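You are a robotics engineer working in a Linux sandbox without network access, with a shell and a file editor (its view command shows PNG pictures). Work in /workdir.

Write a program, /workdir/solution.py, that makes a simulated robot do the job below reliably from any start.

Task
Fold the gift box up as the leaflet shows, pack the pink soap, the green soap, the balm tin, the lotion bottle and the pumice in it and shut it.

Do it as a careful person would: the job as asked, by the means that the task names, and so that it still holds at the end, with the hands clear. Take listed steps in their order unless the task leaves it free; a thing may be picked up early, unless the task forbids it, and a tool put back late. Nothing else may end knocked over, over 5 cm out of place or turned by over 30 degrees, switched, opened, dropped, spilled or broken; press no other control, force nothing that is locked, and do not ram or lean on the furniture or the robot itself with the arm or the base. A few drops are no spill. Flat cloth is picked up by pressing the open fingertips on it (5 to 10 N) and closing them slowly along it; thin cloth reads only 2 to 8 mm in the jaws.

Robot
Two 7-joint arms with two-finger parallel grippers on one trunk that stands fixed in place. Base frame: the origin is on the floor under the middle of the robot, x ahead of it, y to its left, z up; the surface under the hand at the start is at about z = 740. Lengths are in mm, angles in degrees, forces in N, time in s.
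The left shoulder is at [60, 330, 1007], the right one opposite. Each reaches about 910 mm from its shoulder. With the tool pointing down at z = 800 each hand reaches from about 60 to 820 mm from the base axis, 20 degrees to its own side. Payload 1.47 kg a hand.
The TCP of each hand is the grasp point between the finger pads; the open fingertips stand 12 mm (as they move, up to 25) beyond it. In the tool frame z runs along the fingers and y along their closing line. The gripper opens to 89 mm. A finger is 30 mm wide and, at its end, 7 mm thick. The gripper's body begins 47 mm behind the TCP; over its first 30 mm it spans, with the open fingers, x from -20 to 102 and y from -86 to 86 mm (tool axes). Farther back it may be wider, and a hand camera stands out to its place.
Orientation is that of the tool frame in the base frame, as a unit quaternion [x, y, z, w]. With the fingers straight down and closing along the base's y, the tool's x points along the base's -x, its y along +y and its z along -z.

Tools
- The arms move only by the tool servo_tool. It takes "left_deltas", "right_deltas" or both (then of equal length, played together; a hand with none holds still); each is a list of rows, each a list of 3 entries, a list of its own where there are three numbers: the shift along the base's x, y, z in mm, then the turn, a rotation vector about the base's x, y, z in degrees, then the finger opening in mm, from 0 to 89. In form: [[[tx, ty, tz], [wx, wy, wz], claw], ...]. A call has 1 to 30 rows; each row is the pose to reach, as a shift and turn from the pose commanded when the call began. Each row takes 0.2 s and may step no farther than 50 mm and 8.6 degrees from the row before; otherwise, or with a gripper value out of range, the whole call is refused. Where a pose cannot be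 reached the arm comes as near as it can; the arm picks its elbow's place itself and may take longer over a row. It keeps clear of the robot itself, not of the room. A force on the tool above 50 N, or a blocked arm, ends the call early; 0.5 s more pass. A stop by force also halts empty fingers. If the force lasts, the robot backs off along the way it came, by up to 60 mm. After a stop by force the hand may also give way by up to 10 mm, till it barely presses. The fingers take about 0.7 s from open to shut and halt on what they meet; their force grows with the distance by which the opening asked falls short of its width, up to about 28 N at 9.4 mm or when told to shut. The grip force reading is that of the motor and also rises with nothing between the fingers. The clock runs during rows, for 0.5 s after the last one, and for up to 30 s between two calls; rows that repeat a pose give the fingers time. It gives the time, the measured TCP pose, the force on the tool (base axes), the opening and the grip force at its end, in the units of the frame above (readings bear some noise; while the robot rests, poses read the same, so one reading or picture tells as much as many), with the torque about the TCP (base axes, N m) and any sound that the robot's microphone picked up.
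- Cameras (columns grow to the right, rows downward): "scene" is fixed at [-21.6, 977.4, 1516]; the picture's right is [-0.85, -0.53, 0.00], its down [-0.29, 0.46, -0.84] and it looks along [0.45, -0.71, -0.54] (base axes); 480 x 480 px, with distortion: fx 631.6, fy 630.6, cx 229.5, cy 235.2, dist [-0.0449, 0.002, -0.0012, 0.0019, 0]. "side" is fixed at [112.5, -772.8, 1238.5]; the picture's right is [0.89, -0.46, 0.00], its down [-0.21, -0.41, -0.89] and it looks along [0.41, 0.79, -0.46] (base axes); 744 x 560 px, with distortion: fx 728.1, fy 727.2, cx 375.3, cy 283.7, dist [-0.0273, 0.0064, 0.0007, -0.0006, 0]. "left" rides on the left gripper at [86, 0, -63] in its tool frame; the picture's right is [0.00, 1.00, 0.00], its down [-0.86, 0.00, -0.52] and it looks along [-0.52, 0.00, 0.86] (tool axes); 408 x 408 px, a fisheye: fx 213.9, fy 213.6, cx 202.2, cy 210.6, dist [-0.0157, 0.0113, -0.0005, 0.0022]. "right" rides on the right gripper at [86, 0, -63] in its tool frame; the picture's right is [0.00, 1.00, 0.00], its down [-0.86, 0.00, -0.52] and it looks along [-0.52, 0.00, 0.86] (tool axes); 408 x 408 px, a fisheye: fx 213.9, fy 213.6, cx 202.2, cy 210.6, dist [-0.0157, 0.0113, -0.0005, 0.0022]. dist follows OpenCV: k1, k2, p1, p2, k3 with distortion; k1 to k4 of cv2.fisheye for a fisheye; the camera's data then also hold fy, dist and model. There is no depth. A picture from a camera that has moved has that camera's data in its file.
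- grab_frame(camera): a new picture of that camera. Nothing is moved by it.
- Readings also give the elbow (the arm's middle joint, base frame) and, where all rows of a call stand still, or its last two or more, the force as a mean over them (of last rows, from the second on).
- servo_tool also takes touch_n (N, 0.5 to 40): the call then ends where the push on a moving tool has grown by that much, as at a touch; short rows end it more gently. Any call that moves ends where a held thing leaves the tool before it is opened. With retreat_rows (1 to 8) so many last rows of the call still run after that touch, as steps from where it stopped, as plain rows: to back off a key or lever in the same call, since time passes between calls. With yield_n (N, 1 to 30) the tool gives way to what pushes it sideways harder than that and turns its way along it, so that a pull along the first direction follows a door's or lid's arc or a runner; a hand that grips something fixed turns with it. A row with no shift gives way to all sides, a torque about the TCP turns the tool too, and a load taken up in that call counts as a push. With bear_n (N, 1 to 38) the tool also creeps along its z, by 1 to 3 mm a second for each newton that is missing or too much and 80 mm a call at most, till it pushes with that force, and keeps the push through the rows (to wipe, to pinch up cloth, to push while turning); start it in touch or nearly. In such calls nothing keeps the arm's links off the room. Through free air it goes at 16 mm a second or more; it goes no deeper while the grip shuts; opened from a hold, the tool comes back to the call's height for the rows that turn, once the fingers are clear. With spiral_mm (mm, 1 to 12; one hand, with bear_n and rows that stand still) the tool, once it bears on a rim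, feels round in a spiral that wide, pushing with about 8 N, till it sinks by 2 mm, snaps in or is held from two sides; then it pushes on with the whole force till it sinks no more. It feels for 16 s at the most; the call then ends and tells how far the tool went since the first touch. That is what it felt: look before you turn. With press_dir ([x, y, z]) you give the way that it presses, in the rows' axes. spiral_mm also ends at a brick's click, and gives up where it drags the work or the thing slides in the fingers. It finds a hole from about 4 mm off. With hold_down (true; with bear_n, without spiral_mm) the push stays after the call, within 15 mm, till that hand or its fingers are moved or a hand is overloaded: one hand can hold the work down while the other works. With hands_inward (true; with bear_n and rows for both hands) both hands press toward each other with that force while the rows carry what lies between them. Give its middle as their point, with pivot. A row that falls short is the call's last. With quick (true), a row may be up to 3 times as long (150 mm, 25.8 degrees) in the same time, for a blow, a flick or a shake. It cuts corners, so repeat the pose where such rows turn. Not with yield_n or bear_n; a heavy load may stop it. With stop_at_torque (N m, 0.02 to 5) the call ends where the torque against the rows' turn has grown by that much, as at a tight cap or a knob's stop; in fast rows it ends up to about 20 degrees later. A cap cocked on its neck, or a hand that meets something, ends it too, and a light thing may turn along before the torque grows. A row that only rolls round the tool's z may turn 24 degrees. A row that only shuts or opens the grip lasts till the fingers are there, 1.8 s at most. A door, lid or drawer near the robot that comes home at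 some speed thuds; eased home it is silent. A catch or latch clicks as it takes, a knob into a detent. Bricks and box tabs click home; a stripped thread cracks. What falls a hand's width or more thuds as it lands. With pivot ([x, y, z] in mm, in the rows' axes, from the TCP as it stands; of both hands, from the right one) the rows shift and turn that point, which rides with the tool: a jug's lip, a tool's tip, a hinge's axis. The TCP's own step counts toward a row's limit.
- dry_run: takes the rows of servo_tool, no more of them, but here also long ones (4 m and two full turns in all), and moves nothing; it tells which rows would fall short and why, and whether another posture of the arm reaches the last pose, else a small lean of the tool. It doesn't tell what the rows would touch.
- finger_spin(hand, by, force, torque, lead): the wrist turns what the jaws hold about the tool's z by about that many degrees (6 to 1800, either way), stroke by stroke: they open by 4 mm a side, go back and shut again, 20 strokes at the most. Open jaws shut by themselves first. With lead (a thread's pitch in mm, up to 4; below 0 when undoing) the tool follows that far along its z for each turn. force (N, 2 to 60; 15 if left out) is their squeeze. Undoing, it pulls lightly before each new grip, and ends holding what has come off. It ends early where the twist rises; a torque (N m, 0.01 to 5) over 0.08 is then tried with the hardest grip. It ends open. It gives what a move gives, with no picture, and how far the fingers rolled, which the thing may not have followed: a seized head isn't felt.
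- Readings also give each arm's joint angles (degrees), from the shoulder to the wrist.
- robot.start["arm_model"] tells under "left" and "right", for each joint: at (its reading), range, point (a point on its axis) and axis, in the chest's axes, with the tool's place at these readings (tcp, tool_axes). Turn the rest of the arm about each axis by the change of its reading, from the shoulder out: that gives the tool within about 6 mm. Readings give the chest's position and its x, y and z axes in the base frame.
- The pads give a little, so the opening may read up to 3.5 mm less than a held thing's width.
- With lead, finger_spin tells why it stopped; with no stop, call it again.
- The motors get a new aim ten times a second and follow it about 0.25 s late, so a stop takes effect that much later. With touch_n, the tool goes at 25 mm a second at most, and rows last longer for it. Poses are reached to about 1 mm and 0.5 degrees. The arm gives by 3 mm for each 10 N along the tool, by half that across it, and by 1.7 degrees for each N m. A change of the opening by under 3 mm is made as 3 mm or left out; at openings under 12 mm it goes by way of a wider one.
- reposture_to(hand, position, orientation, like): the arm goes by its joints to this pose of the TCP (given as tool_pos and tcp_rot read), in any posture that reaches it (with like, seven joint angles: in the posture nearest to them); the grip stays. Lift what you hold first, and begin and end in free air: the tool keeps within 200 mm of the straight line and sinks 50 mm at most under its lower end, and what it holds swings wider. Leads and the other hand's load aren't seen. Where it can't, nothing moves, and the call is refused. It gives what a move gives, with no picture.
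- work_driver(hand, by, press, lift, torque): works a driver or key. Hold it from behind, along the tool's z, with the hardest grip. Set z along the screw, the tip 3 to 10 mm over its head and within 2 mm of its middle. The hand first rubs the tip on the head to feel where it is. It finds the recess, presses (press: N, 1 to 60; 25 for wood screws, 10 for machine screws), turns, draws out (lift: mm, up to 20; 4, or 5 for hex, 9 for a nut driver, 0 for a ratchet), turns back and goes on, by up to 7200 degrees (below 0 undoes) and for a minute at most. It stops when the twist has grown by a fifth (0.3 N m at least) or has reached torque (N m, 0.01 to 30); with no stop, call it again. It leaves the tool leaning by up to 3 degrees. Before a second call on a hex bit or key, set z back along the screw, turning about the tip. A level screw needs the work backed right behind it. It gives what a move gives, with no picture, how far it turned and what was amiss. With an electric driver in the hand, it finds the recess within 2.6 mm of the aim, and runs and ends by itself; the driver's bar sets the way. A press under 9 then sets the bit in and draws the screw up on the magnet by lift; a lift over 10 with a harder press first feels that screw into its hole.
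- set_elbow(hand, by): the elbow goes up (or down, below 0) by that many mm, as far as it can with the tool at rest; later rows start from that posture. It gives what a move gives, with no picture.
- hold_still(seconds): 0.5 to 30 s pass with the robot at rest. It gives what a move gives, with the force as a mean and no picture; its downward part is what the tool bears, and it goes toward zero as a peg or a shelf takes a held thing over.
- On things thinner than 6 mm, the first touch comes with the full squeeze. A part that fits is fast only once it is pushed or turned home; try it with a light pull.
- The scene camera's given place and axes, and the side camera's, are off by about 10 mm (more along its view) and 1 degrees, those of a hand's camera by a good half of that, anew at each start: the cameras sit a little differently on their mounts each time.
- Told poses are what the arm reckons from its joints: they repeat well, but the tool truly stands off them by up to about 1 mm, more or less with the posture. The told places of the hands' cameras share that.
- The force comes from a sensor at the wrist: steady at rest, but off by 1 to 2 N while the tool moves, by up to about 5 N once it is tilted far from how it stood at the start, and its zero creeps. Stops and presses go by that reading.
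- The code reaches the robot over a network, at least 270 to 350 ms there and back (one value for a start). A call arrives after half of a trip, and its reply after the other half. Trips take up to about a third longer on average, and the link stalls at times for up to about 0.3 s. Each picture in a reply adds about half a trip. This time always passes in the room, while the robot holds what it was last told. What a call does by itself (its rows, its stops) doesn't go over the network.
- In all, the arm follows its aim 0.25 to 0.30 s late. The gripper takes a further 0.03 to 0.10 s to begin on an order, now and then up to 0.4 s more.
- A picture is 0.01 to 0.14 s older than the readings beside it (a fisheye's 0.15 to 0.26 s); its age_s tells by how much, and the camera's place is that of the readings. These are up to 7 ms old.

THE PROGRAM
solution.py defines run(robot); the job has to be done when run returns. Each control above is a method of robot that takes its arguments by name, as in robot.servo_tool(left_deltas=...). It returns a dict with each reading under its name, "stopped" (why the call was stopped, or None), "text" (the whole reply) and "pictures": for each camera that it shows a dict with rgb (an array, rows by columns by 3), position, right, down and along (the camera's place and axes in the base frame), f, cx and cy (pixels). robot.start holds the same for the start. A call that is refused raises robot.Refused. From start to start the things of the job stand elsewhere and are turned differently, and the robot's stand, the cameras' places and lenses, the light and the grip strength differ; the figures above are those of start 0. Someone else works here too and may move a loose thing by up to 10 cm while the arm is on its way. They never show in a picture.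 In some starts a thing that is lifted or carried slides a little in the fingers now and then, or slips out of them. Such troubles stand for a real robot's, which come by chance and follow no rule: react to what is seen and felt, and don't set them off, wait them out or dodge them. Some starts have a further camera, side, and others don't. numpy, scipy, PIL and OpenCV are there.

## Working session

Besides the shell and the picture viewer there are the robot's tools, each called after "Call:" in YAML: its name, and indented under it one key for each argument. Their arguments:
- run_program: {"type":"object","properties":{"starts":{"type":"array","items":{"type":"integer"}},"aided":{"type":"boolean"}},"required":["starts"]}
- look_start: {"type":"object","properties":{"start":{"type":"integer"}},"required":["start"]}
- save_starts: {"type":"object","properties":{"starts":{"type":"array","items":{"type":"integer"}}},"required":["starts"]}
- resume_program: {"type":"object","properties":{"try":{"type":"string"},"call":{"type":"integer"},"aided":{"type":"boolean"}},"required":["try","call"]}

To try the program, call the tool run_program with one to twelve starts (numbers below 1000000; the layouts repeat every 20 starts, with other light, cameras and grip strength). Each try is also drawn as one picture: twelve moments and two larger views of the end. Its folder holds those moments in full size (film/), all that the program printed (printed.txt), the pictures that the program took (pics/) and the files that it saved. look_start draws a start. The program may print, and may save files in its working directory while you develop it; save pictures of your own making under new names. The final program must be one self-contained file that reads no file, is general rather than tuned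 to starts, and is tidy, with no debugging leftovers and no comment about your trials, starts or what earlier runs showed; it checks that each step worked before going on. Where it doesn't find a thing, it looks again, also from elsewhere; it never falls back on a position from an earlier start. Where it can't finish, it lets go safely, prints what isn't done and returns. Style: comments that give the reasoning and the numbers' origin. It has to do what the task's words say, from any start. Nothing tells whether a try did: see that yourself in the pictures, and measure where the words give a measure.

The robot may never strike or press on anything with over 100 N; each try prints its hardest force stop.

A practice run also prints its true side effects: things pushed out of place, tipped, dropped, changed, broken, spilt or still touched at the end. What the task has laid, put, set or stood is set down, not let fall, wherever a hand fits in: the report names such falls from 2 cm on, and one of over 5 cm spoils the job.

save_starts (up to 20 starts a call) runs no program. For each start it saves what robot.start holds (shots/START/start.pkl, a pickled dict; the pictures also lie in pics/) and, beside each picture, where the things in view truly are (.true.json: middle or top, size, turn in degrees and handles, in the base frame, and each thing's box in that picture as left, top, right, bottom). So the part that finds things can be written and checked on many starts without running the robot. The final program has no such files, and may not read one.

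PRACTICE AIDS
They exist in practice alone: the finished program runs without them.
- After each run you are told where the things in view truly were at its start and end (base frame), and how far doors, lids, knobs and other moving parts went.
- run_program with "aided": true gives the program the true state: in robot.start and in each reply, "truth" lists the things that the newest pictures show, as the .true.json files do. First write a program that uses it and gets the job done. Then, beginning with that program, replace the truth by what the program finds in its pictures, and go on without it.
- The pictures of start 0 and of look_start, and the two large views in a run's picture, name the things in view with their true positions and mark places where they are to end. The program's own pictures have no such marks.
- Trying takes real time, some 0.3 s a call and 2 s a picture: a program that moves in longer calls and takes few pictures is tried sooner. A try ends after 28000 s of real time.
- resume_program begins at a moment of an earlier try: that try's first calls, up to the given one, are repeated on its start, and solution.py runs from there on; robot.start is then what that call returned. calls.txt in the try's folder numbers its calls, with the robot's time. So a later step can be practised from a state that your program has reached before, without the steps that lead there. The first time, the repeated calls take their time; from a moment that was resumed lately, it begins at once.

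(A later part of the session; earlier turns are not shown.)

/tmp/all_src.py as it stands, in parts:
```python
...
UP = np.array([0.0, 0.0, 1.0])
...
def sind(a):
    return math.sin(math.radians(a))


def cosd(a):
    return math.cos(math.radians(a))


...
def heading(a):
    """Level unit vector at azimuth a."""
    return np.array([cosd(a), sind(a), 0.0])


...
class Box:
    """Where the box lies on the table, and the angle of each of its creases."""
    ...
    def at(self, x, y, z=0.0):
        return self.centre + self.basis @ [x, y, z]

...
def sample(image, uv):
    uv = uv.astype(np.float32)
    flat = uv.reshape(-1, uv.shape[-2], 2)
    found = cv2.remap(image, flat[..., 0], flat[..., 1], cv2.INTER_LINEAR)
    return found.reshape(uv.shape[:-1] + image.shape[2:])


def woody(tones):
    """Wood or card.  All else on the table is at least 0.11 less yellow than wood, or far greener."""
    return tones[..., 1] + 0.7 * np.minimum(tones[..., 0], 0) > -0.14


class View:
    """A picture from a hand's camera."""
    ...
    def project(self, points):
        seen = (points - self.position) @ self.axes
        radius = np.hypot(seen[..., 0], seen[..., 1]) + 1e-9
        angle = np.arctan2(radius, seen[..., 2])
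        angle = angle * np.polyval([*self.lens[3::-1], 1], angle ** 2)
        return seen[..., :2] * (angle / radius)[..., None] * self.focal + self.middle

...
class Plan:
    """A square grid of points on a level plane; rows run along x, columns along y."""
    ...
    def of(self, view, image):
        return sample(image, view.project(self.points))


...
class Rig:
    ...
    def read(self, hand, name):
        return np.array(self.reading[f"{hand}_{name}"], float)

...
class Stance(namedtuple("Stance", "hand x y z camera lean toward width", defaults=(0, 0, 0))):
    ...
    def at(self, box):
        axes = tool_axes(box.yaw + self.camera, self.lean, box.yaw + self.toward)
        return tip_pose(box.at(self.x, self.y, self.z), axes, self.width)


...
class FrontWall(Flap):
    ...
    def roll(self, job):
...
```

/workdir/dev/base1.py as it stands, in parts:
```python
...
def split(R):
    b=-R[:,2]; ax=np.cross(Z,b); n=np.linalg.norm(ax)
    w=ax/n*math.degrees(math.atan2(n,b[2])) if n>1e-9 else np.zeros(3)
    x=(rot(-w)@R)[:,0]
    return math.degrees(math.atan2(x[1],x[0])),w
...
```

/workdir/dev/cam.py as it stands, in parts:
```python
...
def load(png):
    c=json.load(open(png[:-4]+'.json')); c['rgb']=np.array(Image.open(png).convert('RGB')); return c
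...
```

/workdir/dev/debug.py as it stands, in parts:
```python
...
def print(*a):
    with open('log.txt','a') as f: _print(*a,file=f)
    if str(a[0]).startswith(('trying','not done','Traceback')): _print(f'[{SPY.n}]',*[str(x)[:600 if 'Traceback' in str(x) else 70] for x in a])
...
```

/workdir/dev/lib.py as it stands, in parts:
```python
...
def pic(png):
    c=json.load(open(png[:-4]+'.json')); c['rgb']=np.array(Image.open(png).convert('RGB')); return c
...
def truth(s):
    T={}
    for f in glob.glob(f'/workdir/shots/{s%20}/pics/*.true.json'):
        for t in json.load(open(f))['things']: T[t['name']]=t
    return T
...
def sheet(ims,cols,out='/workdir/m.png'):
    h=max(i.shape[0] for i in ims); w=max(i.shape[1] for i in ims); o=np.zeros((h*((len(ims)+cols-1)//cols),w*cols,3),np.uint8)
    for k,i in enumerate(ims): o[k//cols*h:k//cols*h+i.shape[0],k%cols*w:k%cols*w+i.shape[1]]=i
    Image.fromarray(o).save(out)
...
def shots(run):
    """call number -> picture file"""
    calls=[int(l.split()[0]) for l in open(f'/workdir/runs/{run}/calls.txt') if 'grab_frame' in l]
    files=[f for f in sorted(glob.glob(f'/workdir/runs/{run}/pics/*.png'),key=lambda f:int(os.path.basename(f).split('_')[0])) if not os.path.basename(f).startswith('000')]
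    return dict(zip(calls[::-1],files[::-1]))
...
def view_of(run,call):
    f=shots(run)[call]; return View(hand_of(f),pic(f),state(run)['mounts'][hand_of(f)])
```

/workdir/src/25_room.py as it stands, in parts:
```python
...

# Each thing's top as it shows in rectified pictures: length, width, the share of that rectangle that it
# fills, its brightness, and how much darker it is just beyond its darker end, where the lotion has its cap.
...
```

```bash
cd /workdir; cat > dev/t_th.py <<'E'
exec(open('/workdir/dev/lib.py').read())
import re
def dataset():
    cal=pickle.load(open('/workdir/dev/cal.pkl','rb')); D=[]
    for s in cal:
        T=truth(s); fr=sorted(glob.glob(f'/workdir/runs/043_start{s}/pics/*_right.png'))
        for i in (0,1,5): D.append((f'{s}.{i}','far',View('right',pic(fr[i]),cal[s]['right']),{k:(np.array(T[k]['centre']),T[k]['yaw'],9) for k in NAMES}))
    for s in range(4):
        run=f'048_start{s}'; T=truth(s); now={k:(np.array(T[k]['centre']),T[k]['yaw'],9) for k in NAMES}; log=open(f'/workdir/runs/{run}/log.txt').read().split('\n')
        S=shots(run)
        for i,l in enumerate(log):
            m=re.match(r'\[(\d+) .*found',l)
            if m:
                c=int(m[1]); D.append((f'{s}@{c}','over',view_of(run,c),dict(now))); D.append((f'{s}@{c+3}','close',view_of(run,c+3),dict(now)))
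            m=re.match(r'\[(\d+) .*inside .* (\{.*\})',l)
            if m:
                c=int(m[1]); b=re.search(r'box \[ *([\d.]+) +([\d.]+)\] (\S+)',log[i-1]); box=Box(*map(float,b.groups()))
                for k,(p,y) in eval(m[2]).items(): now[[n for n in NAMES if n.startswith(k)][0]]=(box.at(*p),y+box.yaw,2.6)
                D.append((f'{s}@{c}','box',view_of(run,c),dict(now)))
    return D
NAMES=['pink soap','green soap','balm tin','lotion bottle','pumice']
if __name__=='__main__':
    D=dataset(); print(len(D)); L={}
    for tag,kind,v,T in D:
        tones=v.tones()
        for k,(c,yaw,base) in T.items():
            if np.linalg.norm(c[:2]-v.position[:2])>(250 if kind=='far' else 120): continue
            if k=='lotion bottle': c=c-7.5*heading(yaw)
            p=Plan(c,11,1,base+20); 
            if p.of(v,v.clear).min()<.5 and k!='lotion bottle': continue
            L.setdefault((k,kind),[]).append(p.of(v,tones).reshape(-1,3).mean(0))
    for k,l in sorted(L.items()): print(k,len(l),np.median(l,0),np.min(l,0),np.max(l,0))
    ims=[Plan(np.mean([t[0] for t in T.values()],0),150,1,27).of(v,v.rgb).astype(np.uint8) for tag,kind,v,T in D if tag.endswith('.0')]+[Plan(v.position,150,1,21).of(v,v.rgb).astype(np.uint8) for tag,kind,v,T in D if kind=='box'][2::2]
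    sheet(ims,4)
E
python3 dev/t_th.py
```

```text
Traceback (most recent call last):
  File "/workdir/dev/t_th.py", line 23, in <module>
    D=dataset(); print(len(D)); L={}
  File "/workdir/dev/t_th.py", line 17, in dataset
    c=int(m[1]); b=re.search(r'box \[ *([\d.]+) +([\d.]+)\] (\S+)',log[i-1]); box=Box(*map(float,b.groups()))
                                                                                                 ^^^^^^^^
AttributeError: 'NoneType' object has no attribute 'groups'
```

View /workdir/m.png

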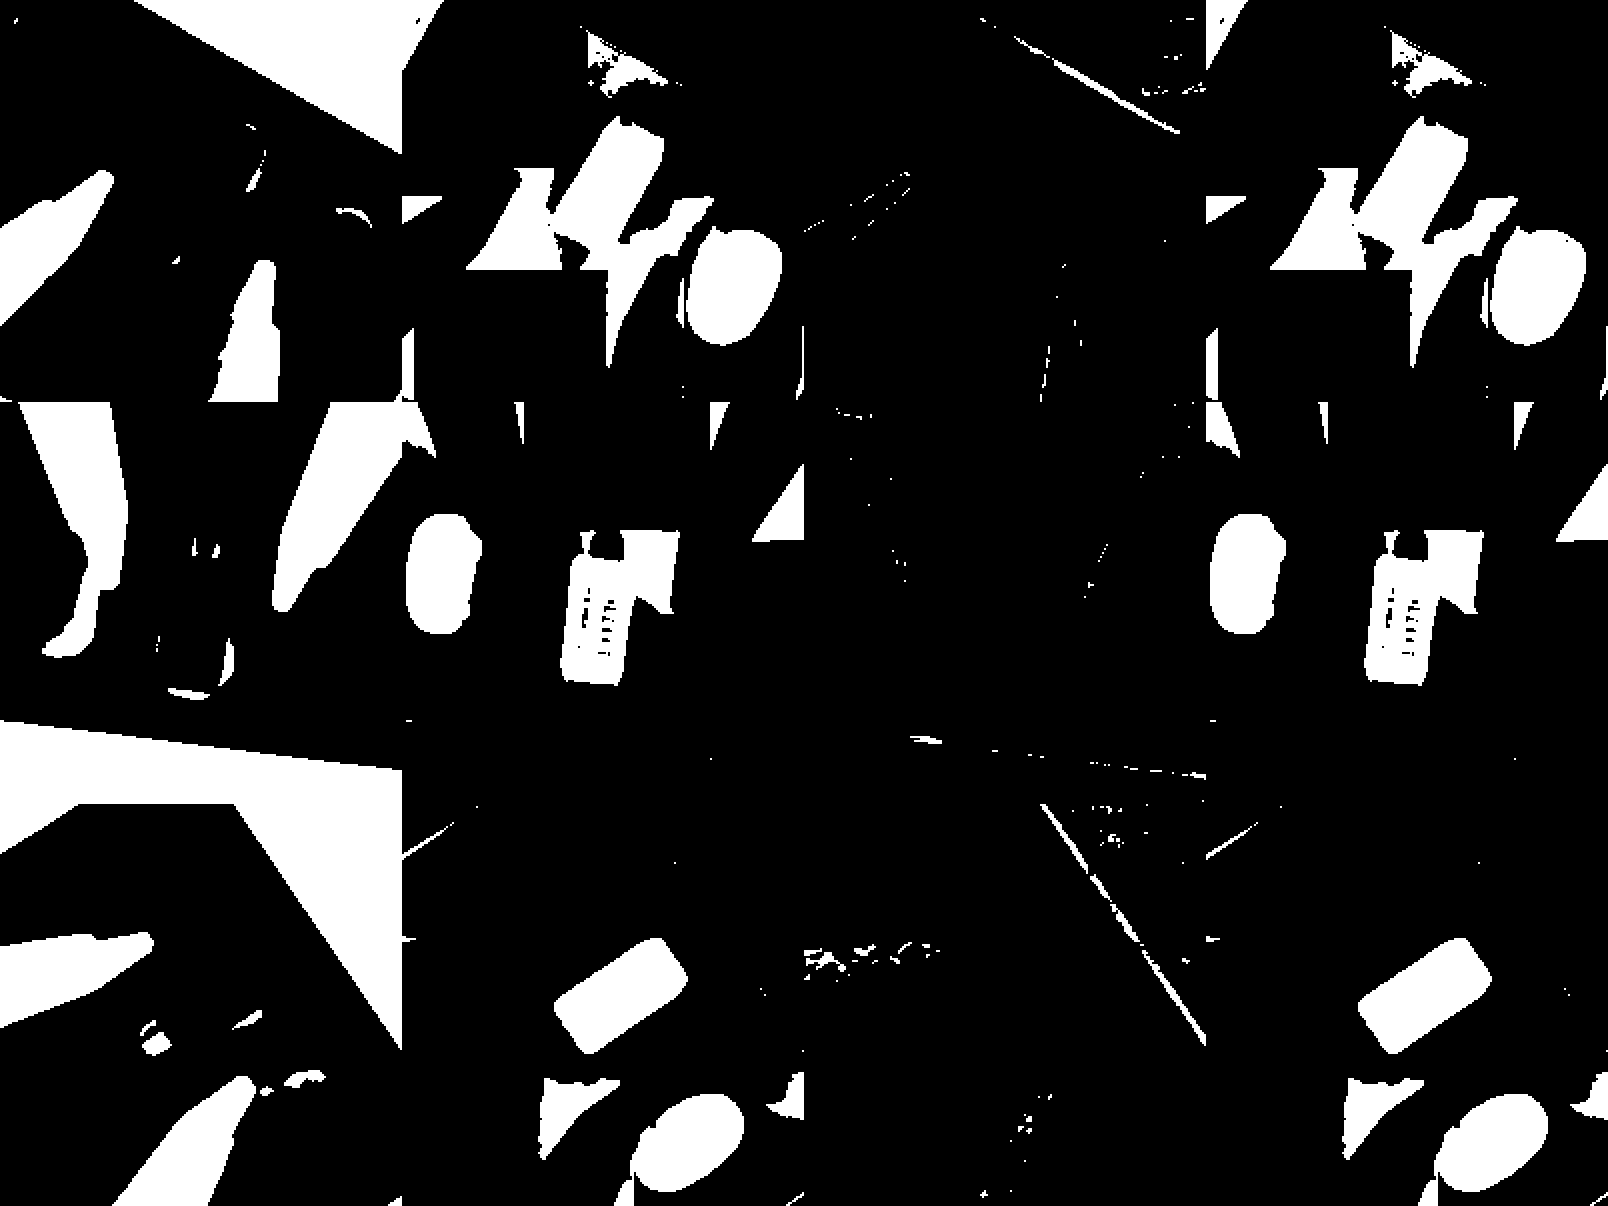

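```bash
cd /workdir; python3 - <<'E'
s=open('dev/t_th.py').read()
s=s.replace(r"""r'box \[ *([\d.]+) +([\d.]+)\] (\S+)'""",r"""r'box \[ *([\d.]+) +([\d.]+) *\] (\S+)'""")
open('dev/t_th.py','w').write(s)
E
python3 dev/t_th.py
```

```text
84
('balm tin', 'box') 8 [-0.17 -0.28  0.01] [-0.18 -0.29 -0.11] [-0.15 -0.27  0.06]
('balm tin', 'close') 6 [-0.19 -0.29 -0.01] [-0.21 -0.32 -0.21] [-0.14 -0.24  0.15]
('balm tin', 'far') 17 [-0.15 -0.28  0.08] [-0.2  -0.29 -0.04] [-0.12 -0.24  0.18]
('balm tin', 'over') 9 [-0.17 -0.28  0.11] [-0.19 -0.29  0.05] [-0.12 -0.22  0.17]
('green soap', 'box') 12 [-0.25 -0.07 -0.02] [-0.27 -0.1  -0.14] [-0.21 -0.06  0.03]
('green soap', 'close') 4 [-0.27 -0.08 -0.09] [-0.3  -0.12 -0.29] [-0.23 -0.06 -0.04]
('green soap', 'far') 18 [-0.22 -0.11  0.1 ] [-0.29 -0.14  0.02] [-0.18 -0.09  0.22]
('green soap', 'over') 4 [-0.23 -0.12  0.09] [-0.28 -0.12  0.05] [-0.18 -0.08  0.11]
('lotion bottle', 'box') 4 [-0.15 -0.24  0.1 ] [-0.16 -0.25  0.08] [-0.14 -0.23  0.12]
('lotion bottle', 'close') 14 [-0.12 -0.21  0.07] [-0.18 -0.27 -0.38] [-0.06 -0.09  0.33]
('lotion bottle', 'far') 19 [-0.14 -0.24  0.2 ] [-0.18 -0.28  0.09] [-0.11 -0.2   0.51]
('lotion bottle', 'over') 15 [-0.13 -0.24  0.17] [-0.17 -0.25  0.13] [-0.1  -0.19  0.31]
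('pink soap', 'box') 16 [ 0.03 -0.26  0.04] [-0.   -0.26 -0.06] [ 0.06 -0.24  0.12]
('pink soap', 'close') 4 [ 0.07 -0.27 -0.16] [ 0.05 -0.32 -0.48] [ 0.14 -0.24 -0.11]
('pink soap', 'far') 19 [ 0.02 -0.27  0.05] [-0.03 -0.29 -0.12] [ 0.08 -0.22  0.12]
('pink soap', 'over') 4 [ 0.02 -0.27  0.04] [-0.01 -0.28  0.01] [ 0.03 -0.23  0.07]
('pumice', 'box') 2 [-0.14 -0.24 -0.03] [-0.14 -0.24 -0.04] [-0.13 -0.23 -0.01]
('pumice', 'close') 6 [-0.15 -0.25 -0.01] [-0.16 -0.25 -0.17] [-0.11 -0.21  0.05]
('pumice', 'far') 18 [-0.13 -0.24  0.04] [-0.17 -0.25 -0.2 ] [-0.08 -0.2   0.1 ]
('pumice', 'over') 10 [-0.13 -0.24  0.06] [-0.16 -0.25 -0.05] [-0.11 -0.2   0.07]
```

View /workdir/m.png

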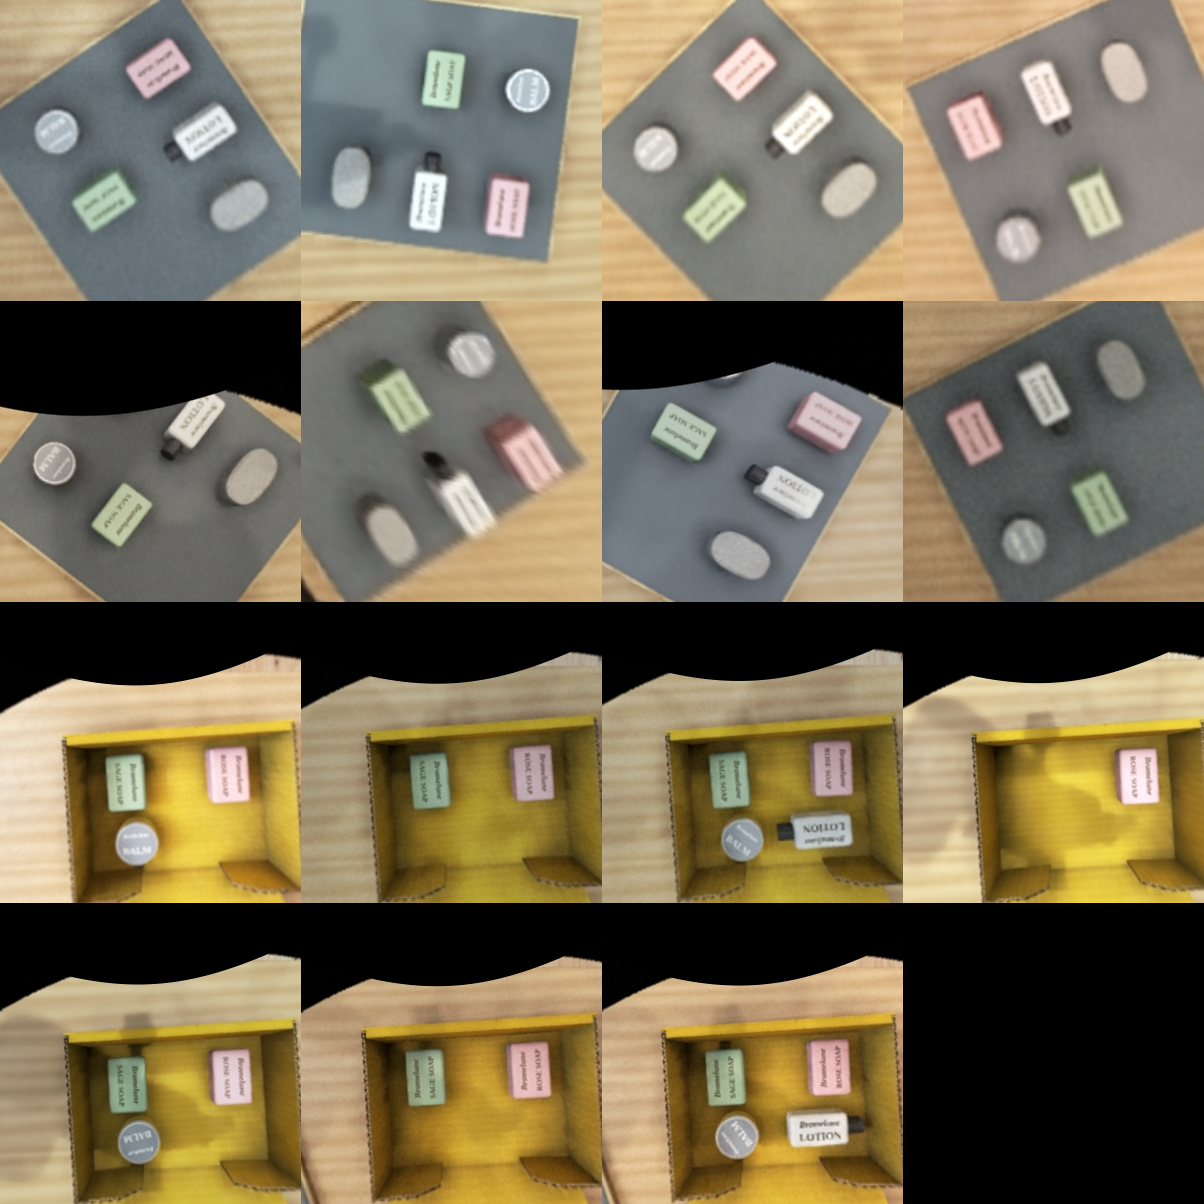

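```bash
cd /workdir; cp -r src dev/src_bak_0750; python3 - <<'E'
s=open('src/25_room.py').read()
i=s.index("# Each thing's top as it shows")
s=s[:i]+'''# Each thing's top as it shows in rectified pictures: length, width and corner radius, then its redness and
# yellowness as in View.tones.  Of the lotion bottle it is the white body; the dark cap adds 15 mm at one end.
LOOKS = {"pink soap": (56, 38, 4, 0.04, -0.26), "green soap": (56, 38, 4, -0.25, -0.09),
         "balm tin": (44, 44, 22, -0.17, -0.28), "lotion bottle": (59, 32, 4, -0.13, -0.23),
         "pumice": (60, 37, 17, -0.13, -0.24)}
THING_HEIGHT, BOARD_HEIGHT, CAP_LENGTH = 20.0, 9.0, 15.0
SURE = 0.4          # a score that things in plain view pass, and that nothing else reaches
Thing = namedtuple("Thing", "name score place yaw")


def outline_normals(length, width, corner, yaw, step):
    """The inward normals along a rounded rectangle's outline, as two kernels whose weights add up to one."""
    x, y = np.mgrid[-38:38.1:step, -38:38.1:step]
    along = abs(x * cosd(yaw) + y * sind(yaw)) - length / 2 + corner
    across = abs(y * cosd(yaw) - x * sind(yaw)) - width / 2 + corner
    beyond = np.hypot(np.maximum(along, 0), np.maximum(across, 0)) + np.minimum(np.maximum(along, across), 0) - corner
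    band = np.exp(-(beyond / 1.5) ** 2)
    return [np.float32(-slope * band / band.sum()) for slope in np.gradient(beyond, step)]


def find_things(view, centre, reach, base=BOARD_HEIGHT):
    """The likeliest place of each thing within `reach` of `centre`, if it lies `base` above the table."""
    step = 2.0 if reach > 150 else 1.0
    plan = Plan(centre, reach + 40, step, base + THING_HEIGHT - 1)
    tones = plan.of(view, view.tones())
    # The tops are at least 0.35 brighter than the board.  Wood and card are given the board's brightness,
    # so that a thing which lies on them stands out as well.
    hidden = plan.of(view, view.inside.astype(np.float32)) < 0.5
    bright = np.where(woody(tones) | hidden, np.float32(-0.6), np.maximum(tones[..., 2], -0.8))
    slopes = np.array(np.gradient(cv2.GaussianBlur(bright, None, 1 / step), step))
    slopes /= np.hypot(np.hypot(*slopes), 0.05)          # a faint edge counts nearly as much as a strong one
    colours = cv2.blur(tones[..., :2], (round(24 / step),) * 2)
    within = np.linalg.norm(plan.points[..., :2] - centre[:2], axis=2) < reach
    yaws = np.arange(0, 180, 3 * step)
    maps = {}
    for name, (length, width, corner, *colour) in LOOKS.items():
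        fits = np.array([sum(cv2.filter2D(slope, -1, kernel) for slope, kernel in
                             zip(slopes, outline_normals(length, width, corner, yaw, step)))
                         for yaw in (yaws if length > width else yaws[:1])])
        tinge = np.maximum(np.linalg.norm(colours - colour, axis=2) - 0.07, 0)     # the light shifts it by 0.07
        maps[name] = (fits.max(axis=0) - 4 * tinge) * within, yaws[fits.argmax(axis=0)]
    found = {}
    while maps:
        name = max(maps, key=lambda name: maps[name][0].max())
        scores, turns = maps.pop(name)
        cell = np.unravel_index(scores.argmax(), scores.shape)
        place, yaw = plan.points[cell], turns[cell]
        for others, _ in maps.values():
            others[np.linalg.norm(plan.points - place, axis=2) < 20] = 0
        if name == "lotion bottle":
            ends = np.array([[place + way * heading(yaw) * (LOOKS[name][0] / 2 + k) for k in (5, 8, 11)] for way in (-1, 1)])
            ends = sample(view.rgb, view.project(ends - 4 * UP)).max(axis=2).sum(axis=1)
            place = place + heading(yaw) * math.copysign(CAP_LENGTH / 2, ends[0] - ends[1])
        found[name] = Thing(name, scores[cell], place, yaw)
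    return {name: thing for name, thing in found.items() if thing.score > SURE}


'''
open('src/25_room.py','w').write(s)
E
cat > dev/t_th2.py <<'E'
__name__='x'
exec(open('/workdir/dev/t_th.py').read())
D=dataset(); SURE=0.15; G={}; F={}
for tag,kind,v,T in D:
    t0=time.time()
    if kind=='far': f=find_things(v,v.position,350)
    elif kind=='over': f=find_things(v,v.position,140)
    elif kind=='close': f=find_things(v,v.position-v.axes[:,1]*0+ (v.axes[:,2]*[1,1,0])*165,40)
    else: f=find_things(v,v.position,130,2.6)
    o=[]
    for k,t in f.items():
        e=np.linalg.norm(t.place[:2]-T[k][0][:2]); ey=(t.yaw-T[k][1]+90)%180-90 if k!='balm tin' else 0
        (G if e<25 else F).setdefault((kind,k),[]).append((t.score,e,abs(ey),tag))
        o.append(f'{k[:3]} {t.score:.2f} e{e:.0f}/{ey:.0f}')
    if len(sys.argv)>1: print(tag,kind,f'{time.time()-t0:.1f}s',' | '.join(o))
for k,l in sorted(G.items()):
    a=np.array([x[:3] for x in l]); print(k,len(l),'score',np.sort(a[:,0])[:3],np.median(a[:,0]).round(2),'err',np.sort(a[:,1])[-3:],np.sort(a[:,2])[-2:],'false',sorted([(round(float(x[0]),2),x[3]) for x in F.get(k,[])])[-2:])
E
time python3 dev/t_th2.py
```

```text
Still running in the background as job /tmp/bash_jobs.1000/165cd03d7b65 (pid 6804).
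```

```bash
cd /workdir; nproc; uptime; ps aux --sort=-%cpu | head -5 | cut -c1-150; cat > /tmp/b.py <<'E'
import cv2,numpy as np,time
a=np.random.rand(391,391).astype(np.float32); k=np.random.rand(39,39).astype(np.float32)
t=time.time(); [cv2.filter2D(a,-1,k) for _ in range(5)]; print((time.time()-t)/5)
a=np.random.rand(361,361).astype(np.float32); k=np.random.rand(77,77).astype(np.float32)
t=time.time(); [cv2.filter2D(a,-1,k) for _ in range(5)]; print((time.time()-t)/5)
E
python3 /tmp/b.py
```

```text
2
 07:53:35 up  5:35,  0 users,  load average: 1.00, 0.93, 0.57
USER       PID %CPU %MEM    VSZ   RSS TTY      STAT START   TIME COMMAND
agent     6935  100  0.1   7112  4232 ?        R    07:53   0:00 ps aux --sort=-%cpu
root      6469  0.6  0.0      0     0 ?        I    07:15   0:14 [kdamond.0]
0.054298114776611325
0.07068700790405273
```

```bash
cd /workdir; kill -- -$(cat /tmp/bash_jobs.1000/165cd03d7b65/pid); python3 - <<'E'
s=open('src/25_room.py').read()
i=s.index("# Each thing's top as it shows")
s=s[:i]+'''# Each thing's top as it shows in rectified pictures: length, width, the power of the superellipse that it is,
# and its redness and yellowness as in View.tones.  Of the lotion it is the white body, without the dark cap.
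LOOKS = {"pink soap": (56, 38, 10, 0.04, -0.26), "green soap": (56, 38, 10, -0.25, -0.09),
         "balm tin": (44, 44, 2, -0.17, -0.28), "lotion bottle": (59, 32, 10, -0.13, -0.23),
         "pumice": (60, 37, 2.8, -0.13, -0.24)}
THING_HEIGHT, BOARD_HEIGHT, CAP_LENGTH = 20.0, 9.0, 15.0
SURE = 0.5          # a score that things in plain view pass, and that nothing else reaches
Thing = namedtuple("Thing", "name score place yaw")


def match_outline(slopes, name, cells, yaws):
    """For each middle (row + column * 1j) and yaw, the share of a thing's outline that lies on inward slopes."""
    length, width, power = LOOKS[name][:3]
    ray = np.exp(2j * np.pi * np.arange(40) / 40)
    points = (length * ray.real + 1j * width * ray.imag) / 2 / (abs(ray.real) ** power + abs(ray.imag) ** power) ** (1 / power)
    inward = 1j * (np.roll(points, -1) - np.roll(points, 1))
    turns = np.exp(1j * np.radians(yaws))[:, None]
    places = cells[:, None, None] + turns * points
    found = sample(slopes, np.stack([places.imag, places.real], axis=-1))
    weights = turns * inward / abs(inward).sum()
    return (found[..., 0] * weights.real + found[..., 1] * weights.imag).sum(axis=2)


def find_things(view, centre, reach, base=BOARD_HEIGHT):
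    """The likeliest place of each thing within `reach` of `centre`, if it lies `base` above the table."""
    plan = Plan(centre, reach + 40, 1.0, base + THING_HEIGHT - 1)
    tones = plan.of(view, view.tones())
    # The tops are at least 0.35 brighter than the board.  Wood and card are given the board's brightness,
    # so that a thing which lies on them stands out as well.
    hidden = plan.of(view, view.inside.astype(np.float32)) < 0.5
    bright = np.where(woody(tones) | hidden, np.float32(-0.6), np.maximum(tones[..., 2], -0.8))
    slopes = np.dstack(np.gradient(cv2.GaussianBlur(bright, None, 1.3)))
    slopes /= np.hypot(np.linalg.norm(slopes, axis=2), 0.05)[..., None]      # faint edges count nearly in full
    raised = cv2.blur(bright, (24, 24)) - cv2.blur(bright, (70, 70))
    raised[np.linalg.norm(plan.points[..., :2] - centre[:2], axis=2) > reach] = 0
    colours = cv2.blur(tones[..., :2], (24, 24))
    rows, columns = 3 * np.argwhere(raised[::3, ::3] > 0.06).T
    matches = []
    for name in LOOKS:
        # The light shifts a thing's colour by up to 0.07.
        tinge = 4 * np.maximum(np.linalg.norm(colours[rows, columns] - LOOKS[name][3:], axis=1) - 0.07, 0)
        tried = np.argsort(tinge - raised[rows, columns])[:min(1000, (tinge < 0.4).sum())]
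        if not len(tried):
            continue
        cells, yaws = rows[tried] + 1j * columns[tried], np.arange(0, 180, 9)
        scores = match_outline(slopes, name, cells, yaws) - tinge[tried, None]
        for _ in range(3):
            i, j = np.unravel_index(scores.argmax(), scores.shape)
            near = cells[i] + (np.arange(-3, 4)[:, None] + 1j * np.arange(-3, 4)).ravel() * 0.7
            turns = yaws[j] + np.arange(-8, 9, 1.6)
            fine = match_outline(slopes, name, near, turns) - tinge[tried[i]]
            k, m = np.unravel_index(fine.argmax(), fine.shape)
            matches.append(Thing(name, fine.max(), plan.points[0, 0] + [near[k].real, near[k].imag, 0], turns[m]))
            scores[abs(cells - cells[i]) < 10] = -1
    found = {}
    for thing in sorted(matches, key=lambda thing: -thing.score):
        if thing.score > SURE and all(thing.name != other.name and np.linalg.norm(thing.place - other.place) > 22
                                      for other in found.values()):
            found[thing.name] = with_cap(view, thing) if thing.name == "lotion bottle" else thing
    return found


def with_cap(view, body):
    """The middle of the whole bottle, whose cap is beyond the darker end of its body."""
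    along = heading(body.yaw)
    ends = body.place - 4 * UP + np.outer([-1, 1], LOOKS[body.name][0] / 2 + np.array([5, 8, 11]))[..., None] * along
    behind, ahead = sample(view.rgb, view.project(ends)).max(axis=2).sum(axis=1)
    return body._replace(place=body.place + along * math.copysign(CAP_LENGTH / 2, behind - ahead))


'''
open('src/25_room.py','w').write(s)
E
time timeout 500 python3 dev/t_th2.py
```

```text
('box', 'balm tin') 8 score [0.72 0.77 0.79] 0.84 err [1.56 1.56 1.81] [0. 0.] false []
('box', 'green soap') 12 score [0.73 0.74 0.77] 0.79 err [1.68 1.8  2.01] [0.7 0.8] false []
('box', 'lotion bottle') 4 score [0.93 0.94 0.95] 0.94 err [1.35 1.74 2.23] [0.8 0.8] false [(0.15, '0@402'), (0.2, '0@419')]
('box', 'pink soap') 16 score [0.84 0.84 0.87] 0.88 err [4.14 4.83 5.39] [2.  2.1] false []
('box', 'pumice') 2 score [0.84 0.88] 0.86 err [0.16 0.94] [0.8 1.1] false []
('close', 'balm tin') 4 score [0.91 0.92 0.94] 0.93 err [1.22 1.74 2.17] [0. 0.] false [(0.29, '2@446'), (0.29, '3@406')]
('close', 'green soap') 4 score [0.88 0.92 0.94] 0.93 err [1.41 1.44 2.17] [0.4 0.4] false []
('close', 'lotion bottle') 8 score [0.93 0.93 0.94] 0.94 err [16.24 16.43 16.59] [0.4 0.4] false [(0.45, '0@408'), (0.5, '2@411')]
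('close', 'pink soap') 4 score [0.41 0.91 0.93] 0.92 err [ 0.47  1.62 12.88] [ 0.4 88.8] false []
('close', 'pumice') 2 score [0.92 0.92] 0.92 err [0.5  2.08] [1.2 2. ] false [(0.37, '0@442'), (0.37, '0@472')]
('far', 'balm tin') 22 score [0.77 0.78 0.79] 0.88 err [3.05 3.79 3.89] [0. 0.] false [(0.4, '12.0')]
('far', 'green soap') 23 score [0.27 0.82 0.84] 0.9 err [ 2.55  2.58 22.3 ] [1.4 4.6] false []
('far', 'lotion bottle') 21 score [0.74 0.82 0.84] 0.91 err [3.   3.14 3.48] [1.4 2.8] false [(0.45, '12.0')]
('far', 'pink soap') 20 score [0.87 0.87 0.87] 0.91 err [2.15 2.16 2.73] [1. 1.] false [(0.19, '9.0')]
('far', 'pumice') 22 score [0.73 0.76 0.79] 0.84 err [3.33 3.78 3.79] [2.8 3. ] false [(0.56, '12.0')]
('over', 'balm tin') 12 score [0.9  0.91 0.93] 0.94 err [1.98 2.33 2.45] [0. 0.] false [(0.33, '0@454'), (0.33, '0@469')]
('over', 'green soap') 8 score [0.3  0.34 0.87] 0.92 err [ 2.48 13.48 19.57] [ 2.  87.2] false []
('over', 'lotion bottle') 18 score [0.63 0.9  0.92] 0.95 err [3.46 3.88 4.84] [0.4 1.2] false [(0.36, '3@455'), (0.4, '2@426')]
('over', 'pink soap') 4 score [0.94 0.94 0.95] 0.95 err [0.55 1.57 2.15] [0.4 0.4] false [(0.15, '0@405')]
('over', 'pumice') 13 score [0.86 0.89 0.9 ] 0.91 err [2.31 3.1  3.19] [2.8 5.2] false []
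real	0m32.407s
user	0m25.431s
sys	0m7.577s
```

```bash
cd /workdir; grep -n "step lid" -A32 runs/048_start3/log.txt | cut -c1-230 | head -75; echo; grep -n "step lid" -A22 runs/048_start1/log.txt | cut -c1-230
```

```text
386:[478 1005s]   step lid right
387-[479 1009s]        r tip [150.2 180.3 103.2] F [ 0.4 -0.1  0.2] w 0.0  bw=41 rbe=93 lbe=93 li=-1 lw=40 fl=99 rw=52
388-[480 1012s]        l tip [-150.9  181.6  101.7] F [-0.2 -0.4  0.3] w 0.0  bw=41 rbe=93 lbe=93 li=-1 lw=40 fl=99 rw=52
389-[481 1015s]        l tip [-107.8  171.5  112.9] F [-4.9 -1.5  1.2] w 0.0 | r tip [109.8 173.7 113.2] F [ 5.4  0.4 -0.1] w 0.0  bw=41 rbe=93 lbe=93 lw=85 fl=99 rw=92
390-[482 1019s]        l tip [-106.9   48.2  146.5] F [-4.9 -0.5 -0.9] w 0.0 | r tip [107.8  49.4 148.1] F [4.5 0.3 0.3] w 0.0  bw=71 rbe=93 lbe=93 li=3 lw=92 fl=99 rw=92
391-[483 1024s]        l tip [-106.3  -46.2   71.3] F [-2.8 -0.5  1.3] w 0.0 | r tip [106.3 -46.8  72.5] F [3.  0.5 0.9] w 0.0  bw=71 rbe=93 lbe=93 li=45 lw=95 fl=99 rw=92
392-[484 1026s]        l tip [-139.9  -46.7   71. ] F [-0.2 -0.3  0. ] w 0.0 | r tip [139.3 -47.5  72.4] F [ 0.2 -0.1 -0.1] w 0.0  bw=71 rbe=93 lbe=93 li=45 lw=54 fl=99 rw=54
393-[492 1036s]   see2 413/466 box [324.6 216.2] -86.6 err [0.9 2.6] 0.4 bw=42/43 li=21/18 fl=101/99 lbe=97/93 lw=88/54 rbe=96/93 rw=88/54
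394-trying again: the wings did not go in
395-[492 1036s]   at upset l tip [-124.9   72.8  171.1] F [-0.  -0.8 -0.2] w 0.0 | r tip [123.8  58.  169.3] F [ 0.6  0.2 -0.1] w 0.0
396-[500 1047s]   see2 525/617 box [320.6 216.5] -86.6 err [ 0.5 -1.4] 0.4 bw=48/43 li=11/18 fl=100/99 lbe=97/93 lw=88/54 rbe=96/93 rw=88/54
397-[500 1047s]   spare -20
398-[503 1059s]    grip 0 l tip [-97.1  -0.6  21.9] F [-0.  -0.7  0.1] w 2.9
399-[505 1064s]    grip 34 l tip [-97.3  49.7  22.4] F [-0.2  0.   1.5] w 34.0
400-[513 1075s]   see2 618/689 box [371.2 219.9] -86.1 err [ 0.  -1.8] -0.1 bw=47/43 li=12/18 fl=100/99 lbe=97/93 lw=88/54 rbe=96/93 rw=88/54
401-[513 1075s]   carry_out
402:[513 1075s]   step lid right
403-[514 1079s]        r tip [150.7 148.4 125.7] F [ 0.6 -0.1  0.1] w 0.0  bw=43 rbe=93 lbe=93 li=18 lw=54 fl=99 rw=54
404-[515 1082s]        l tip [-150.9  148.8  125.7] F [-0.2 -0.2  0.3] w 0.0  bw=43 rbe=93 lbe=93 li=18 lw=54 fl=99 rw=54
405-[516 1084s]        l tip [-107.4  136.1  132.8] F [-4.1 -1.3  0.1] w 0.0 | r tip [107.5 136.7 133.2] F [4.  0.2 0.3] w 0.0  bw=43 rbe=93 lbe=93 li=18 lw=92 fl=99 rw=91
406-[517 1088s]        l tip [-106.4   28.1  139.3] F [-3.8 -0.1  0.1] w 0.0 | r tip [107.2  27.5 139. ] F [ 4.   0.4 -0.4] w 0.0  bw=43 rbe=92 lbe=93 li=27 lw=94 fl=99 rw=92
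407-[518 1093s]        l tip [-106.2  -41.7   71.8] F [-3.  -0.3  0.2] w 0.0 | r tip [106.4 -42.3  71.5] F [3.8 0.5 1.5] w 0.0  bw=43 rbe=92 lbe=93 li=60 lw=94 fl=99 rw=93
408-[519 1095s]        l tip [-139.8  -42.9   70.5] F [-0.1 -0.8  0.2] w 0.0 | r tip [140.3 -42.7  71. ] F [ 0.4 -0.1 -0.3] w 0.0  bw=43 rbe=92 lbe=93 li=60 lw=87 fl=99 rw=87
409-[527 1104s]   see2 408/415 box [357.1 218.2] -87.1 err [ 0.7 -1.9] -0.1 bw=90/43 li=61/61 fl=100/99 lbe=97/93 lw=88/87 rbe=96/92 rw=88/87
410-[538 1127s]   see2 496/498 box [356.6 218. ] -86.9 err [ 0.9 -1.5] 0.1 bw=89/91 li=90/90 fl=100/97 lbe=97/93 lw=88/88 rbe=96/92 rw=88/88
411-[538 1127s] end

381:[464 1004s]   step lid right
382-[465 1008s]        r tip [150.8 179.4 103. ] F [0.2 0.1 0.2] w 0.0  bw=41 rbe=93 lbe=92 li=-2 lw=42 rw=51 fl=100
383-[466 1011s]        l tip [-150.8  179.8  103.6] F [-0.2  0.4  0.2] w 0.0  bw=41 rbe=93 lbe=92 li=-2 lw=42 rw=51 fl=100
384-[467 1013s]        l tip [-107.9  170.5  114.7] F [-4.6 -0.6  1. ] w 0.0 | r tip [109.2 172.1 113.1] F [5.7 0.9 0.1] w 0.0  bw=41 rbe=93 lbe=92 lw=85 rw=94 fl=100
385-[468 1018s]        l tip [-106.6   48.4  147.1] F [-3.9 -0.   1.2] w 0.0 | r tip [107.7  49.  147.4] F [3.8 0.4 1.3] w 0.0  bw=83 rbe=93 lbe=92 li=6 lw=94 rw=91 fl=100
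386-[469 1022s]        l tip [-106.3  -47.1   71.4] F [-3.1  0.9  0.9] w 0.0 | r tip [107.2 -47.   71.3] F [2.9 0.9 0.7] w 0.0  bw=83 rbe=93 lbe=92 li=59 lw=95 rw=92 fl=100
387-[470 1024s]        l tip [-140.5  -46.7   70.8] F [-0.3  0.5  0. ] w 0.0 | r tip [140.3 -47.3  71. ] F [ 0.1  0.1 -0.1] w 0.0  bw=83 rbe=93 lbe=92 li=59 lw=87 rw=86 fl=100
388-[478 1034s]   see2 381/389 box [352.4 218.2] -86.7 err [ 0.7 -1.6] 0.3 bw=90/83 li=60/59 fl=104/100 lbe=98/92 lw=88/87 rbe=96/93 rw=88/86
389-[489 1057s]   see2 462/481 box [352.1 218.3] -86.6 err [ 0.5 -2. ] 0.4 bw=89/91 li=90/91 fl=104/95 lbe=98/92 lw=88/88 rbe=96/92 rw=88/88
390-[489 1057s] end
```

```bash
cd /workdir; sed -n 192,226p runs/048_start2/log.txt | cut -c1-170; echo; grep -n "step back wall" -A14 runs/048_start0/log.txt | cut -c1-200
```

```text
[254 573s]   see2 561/574 box [392.1 139.8] -86.3 err [ 0.2 -0.9] -0.3 lbe=81/80 rbe=87/83
[254 573s]   carry_out
[258 584s]   hold r tip [ 37.3 174.1  10.6] F [ 1.2 -3.  32.2] w 0.0
[261 590s]   see1 113/114 box [394.7 141.8] -86.2 err [ 0.2 -0.3] -0.2 lbe=81/80 rbe=87/83
[261 590s]   step flap left
[262 593s]        l tip [ -0.1 322.4   8.5] F [ 0.2 -0.6 -0.3] w 0.0  rbe=83 lbe=80
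[263 595s]        l tip [  0.6 322.4   1.1] F [ 0.4 -0.5  0.9] w 0.0 ['touch_n'] rbe=83 lbe=80
[264 597s]        l tip [ -0.2 315.4   2.8] F [ 1.9  7.6 -0.4] w 0.0  rbe=83 lbe=80 fl=2
[265 598s]        l tip [ -1.  314.9   3. ] F [ 1.5 11.1 -0.8] w 0.0  rbe=83 lbe=80 fl=3
[266 600s]        l tip [ -1.5 314.3   5.3] F [ 1.3 10.8 -1.7] w 0.0  rbe=83 lbe=80 fl=6
[267 601s]        l tip [ -2.  313.3   9. ] F [ 0.8 11.1 -2.1] w 0.0  rbe=83 lbe=80 fl=12
[268 603s]        l tip [ -2.4 311.7  15.1] F [ 0.5 10.6 -1.4] w 0.0  rbe=83 lbe=80 fl=20
[269 605s]        l tip [  0.1 301.7  20.5] F [ 0.5 -0.6 -0.4] w 0.0  rbe=83 lbe=80 fl=8
trying again: the edge of the flap slipped off the finger
[269 605s]   at upset l tip [  0.1 301.7  20.5] F [ 0.5 -0.6 -0.4] w 0.0 | r tip [ 39.1 170.8  10.7] F [ 0.5 -3.1 33.8] w 0.0
[277 618s]   see2 559/571 box [389.3 136.1] -86.0 err [ 0.8 -0.8] 0.0 fl=10/8 lbe=81/80 rbe=87/83
[277 618s]   spare 36
[277 618s]   carry_out
[281 629s]   hold r tip [ 38.1 174.5  10.6] F [ 1.2 -2.4 31.7] w 0.0
[284 634s]   see1 112/113 box [391.9 138.4] -85.9 err [-0.4 -0.1] 0.1 fl=8/8 lbe=81/80 rbe=87/83
[284 634s]   step flap left
[285 637s]        l tip [ -0.1 322.7   9.2] F [ 0.3 -0.5 -0.5] w 0.0  rbe=83 lbe=80 fl=8
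[286 639s]        l tip [ -0.4 323.    1. ] F [ 0.1 -0.3  1. ] w 0.0 ['touch_n'] rbe=83 lbe=80 fl=8
[287 642s]        l tip [  0.4 314.5   2.2] F [ 2.2  6.9 -0.2] w 0.0  rbe=83 lbe=80 fl=10
[288 643s]        l tip [  0.1 314.1   3.7] F [2.3 9.4 0.1] w 0.0  rbe=83 lbe=80 fl=12
[289 644s]        l tip [ -1.2 312.8   4.9] F [ 1.7 11.8  0.5] w 0.0  rbe=83 lbe=80 fl=14
[290 646s]        l tip [ -1.4 312.1   7. ] F [1.4 9.7 0.4] w 0.0  rbe=83 lbe=80 fl=17
[291 647s]        l tip [ -1.4 311.1  10.5] F [ 0.8 10.6  0.2] w 0.0  rbe=83 lbe=80 fl=22
[292 649s]        l tip [ -1.5 308.6  16. ] F [1.  9.8 0.2] w 0.0  rbe=83 lbe=80 fl=31
[293 650s]        l tip [ -1.2 303.6  23.2] F [-0.2  7.1  1.2] w 0.0  rbe=83 lbe=80 fl=44
[294 652s]        l tip [ -1.1 293.8  30.7] F [-0.6  4.7  1.6] w 0.0  rbe=83 lbe=80 fl=62
[295 653s]        l tip [ -0.6 283.5  34.7] F [ 0.2  2.7 -1.9] w 0.0  rbe=83 lbe=80 fl=78
[296 657s]        l tip [  0.6 247.3   8.9] F [-0.5 -0.3  3.3] w 0.0  rbe=83 lbe=80 fl=169
[298 667s]        l tip [  0.6 322.   27.9] F [ 0.6 -0.6 -0.6] w 0.0  rbe=83 lbe=80 fl=101
[299 671s]        l tip [-152.8  205.   114.3] F [ 0.3 -0.7 -0.5] w 0.0  rbe=83 lbe=80 fl=101

263:[356 745s]   step back wall right
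264-[357 748s]        r tip [ 99.1 184.5  16.8] F [0.6 1.1 0.5] w 70.1  rbe=93 lbe=92 lw=42 fl=99 rw=44
265-[358 750s]        r tip [ 88.3 184.7  19.6] F [-2.1  0.9  3. ] w 3.2  rbe=93 lbe=92 lw=42 fl=99 rw=89
266-[359 751s]        r tip [ 88.4 184.7  19.6] F [-1.9  0.9  3. ] w 3.2  rbe=93 lbe=92 lw=42 fl=99 rw=89
267-[359 751s]    grip 0 r tip [ 88.4 184.7  19.6] F [-1.9  0.9  3. ] w 3.2
268-[360 756s]        r tip [ 91.3  61.5 113. ] F [  0.4   3.8 -10.3] w 3.2  bw=84 rbe=93 lbe=92 lw=42 fl=99 rw=89
269-[362 768s]        r tip [ 89.8 139.1  93.2] F [-1.2 -2.4 -6.3] w 3.2  bw=84 rbe=93 lbe=92 li=-2 lw=42 fl=99 rw=89
270-[363 770s]        r tip [ 99.5 140.   93.6] F [-0.4  2.3 -0.7] w 70.1  bw=40 rbe=93 lbe=92 li=-2 lw=42 fl=99 rw=52
271-[364 771s]        r tip [ 99.3  97.4 149.1] F [-0.3  1.6 -0.9] w 70.1  bw=40 rbe=93 lbe=92 li=-2 lw=42 fl=99 rw=52
272-[372 783s]   see2 548/610 box [395.  152.5] -97.0 err [ 1.8 -1.8] 0.0 bw=39/40 fl=102/99 lbe=96/92 lw=41/42 rbe=96/93 rw=48/52
273-[372 783s] == group ['pink soap', 'green soap', 'balm tin', 'lotion bottle', 'pumice']
274-[372 783s]   spare -2
275-[375 797s]    grip 0 l tip [-97.2   1.3  22.8] F [0.4 0.7 0. ] w 2.9
276-[377 801s]    grip 34 l tip [-105.2    8.3   22.9] F [ 0.5  0.2 -0.3] w 33.9
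277-[385 812s]   see2 545/612 box [420.9 157.4] -86.2 err [ 1.5 -1.2] -0.2 bw=39/40 fl=103/99 lbe=96/92 lw=41/42 rbe=96/93 rw=50/52
```

```bash
cd /workdir; sed -n 380,386p runs/048_start3/log.txt | cut -c1-200;  sed -n 377,381p runs/048_start1/log.txt | cut -c1-200; ls runs/048_start3/film runs/048_start3/state*; cat dev/e17.py | head -60; python3 - <<'E'
exec(open('/workdir/dev/lib.py').read())
S=shots('048_start3'); print([c for c in S if c>470]); 
sheet([pic(S[c])['rgb'] for c in S if 470<c<495],4)
E
```

```text
[469 988s]   see1 124/159 box [370.5 221.9] -86.3 err [-2.  -2.4] -0.3 bw=38/41 fl=101/99 lbe=97/93 lw=41/40 rbe=96/93 rw=53/52
[469 988s]    inside ['pumice', 'lotion bottle', 'balm tin', 'pink soap', 'green soap'] {'pin': ([-52.0, -28.0, 13.0], -91), 'gre': ([53.0, -25.0, 13.0], -90), 'bal': ([46.0, 35.0, 12.0], -56), 'lot':
[478 1005s]   see2 574/583 box [370.9 219.4] -86.3 err [ 0.5 -2.2] -0.3 bw=39/41 fl=101/99 lbe=97/93 lw=41/40 rbe=96/93 rw=55/52
[478 1005s] == group ['lid']
[478 1005s]   spare 30
[478 1005s]   carry_out
[478 1005s]   step lid right
[464 1004s]   see2 609/641 box [374.2 220.4] -85.8 err [ 0.5 -0.9] 0.2 bw=40/41 fl=104/100 lbe=98/92 lw=43/42 rbe=96/93 rw=55/51
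[464 1004s] == group ['lid']
[464 1004s]   spare 29
[464 1004s]   carry_out
[464 1004s]   step lid right
runs/048_start3/state_030.pkl
runs/048_start3/state_059.pkl
runs/048_start3/state_072.pkl
runs/048_start3/state_119.pkl
runs/048_start3/state_149.pkl
runs/048_start3/state_162.pkl
runs/048_start3/state_223.pkl
runs/048_start3/state_236.pkl
runs/048_start3/state_286.pkl
runs/048_start3/state_313.pkl
runs/048_start3/state_347.pkl
runs/048_start3/state_370.pkl
runs/048_start3/state_383.pkl
runs/048_start3/state_478.pkl
runs/048_start3/state_513.pkl

runs/048_start3/film:
00_0s.png
01_36s.png
02_80s.png
03_125s.png
04_182s.png
05_260s.png
06_404s.png
07_562s.png
08_734s.png
09_859s.png
10_1004s.png
11_1127s.png
def run(robot):
    g=Rig(robot); g.look('right'); b=truebox(g); S=100; HH=26; LEAN=8
    SX={'left':-1,'right':1}; R={'left':b.ori(180,LEAN,180),'right':b.ori(0,LEAN,0)}
    def P(h,bw,l,x,hh=HH,dz=0,dy=0):
        a=bw+l
        y=73.6+48.6*cosd(bw)+S*cosd(a)-hh*sind(a); z=1.3+48.6*sind(bw)+S*sind(a)+hh*cosd(a)
        return tcp(b.at(SX[h]*x,y+dy,z+dz)+15*R[h][:,0],R[h])
    def both(L,tag,step=9):
        g.play({h:[(P(h,*q),R[h],0) for q in L] for h in SX},step=step)
        for h in SX: state(g,b,h,tag,BACK)
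    a0=38.7
    for h in ('right','left'):
        travel(g,h,P(h,a0,0,136,HH-14)+R[h][:,2]*23.6,R[h],z=170)
    g.look('left'); g.look('right')
    both([(a0,0,92+39*cosd(t),HH+39*(sind(t)-1)) for t in (40,50,60,70,80,88)],'in')
    X=91
    both([(a0,0,X)],'squeeze'); g.look('scene')
    both([(a0,0,X,HH,0,70)],'drag'); g.look('scene'); b=Box(b.at(0,70),b.yaw)
    for a1 in (55,70,80,90):
        both([(a,0,X,HH,0,0) for a in np.linspace(a0,a1,5)[1:]],f'bw {a1}'); a0=a1
    g.look('scene'); g.look('right'); a0=0
    for a1 in (10,20,30,40,50,62):
        both([(90,a,X,HH,0,-a/3) for a in np.linspace(a0,a1,4)[1:]],f'lid {a1}'); a0=a1
        if a1 in (30,62): g.look('scene'); g.look('right')
    b=Box(b.at(0,-a0/3),b.yaw); both([(90,a0,97)],'loose'); both([(90,a0,125)],'off'); wait(g,3); g.look('scene'); g.look('right'); state(g,b,'left','later',BACK)
    g.by('right',Z*40+b.X*80); b=truebox(g)
    if g.T['lid']['now']<30: return
    h='left'; g.by(h,Z*110); R=b.ori(90)
    Q=lambda a:tcp(b.at(-10,73.6-116*sind(a)+15+1.3*cosd(a),50+116*cosd(a)+1.3*sind(a)),R)
    g.go(h,Q(40)+Z*30,R); g.go(h,Q(40),R); a0=40
    for a1 in (65,78,86,91):
        g.play({h:[(Q(a),R,0) for a in np.linspace(a0,a1,4)[1:]]},step=12); a0=a1
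        state(g,b,h,f'lid {a1}',BACK)
        if np.linalg.norm(g.F(h))>15: break
    g.by(h,Z*100); g.look('scene'); state(g,b,h,'later',BACK)
    for i in range(2): wait(g,10); g.look('scene'); state(g,b,h,'later',BACK)
    g.look('right')
[538, 535, 527, 524, 513, 510, 500, 497, 492, 489, 478, 474]
```

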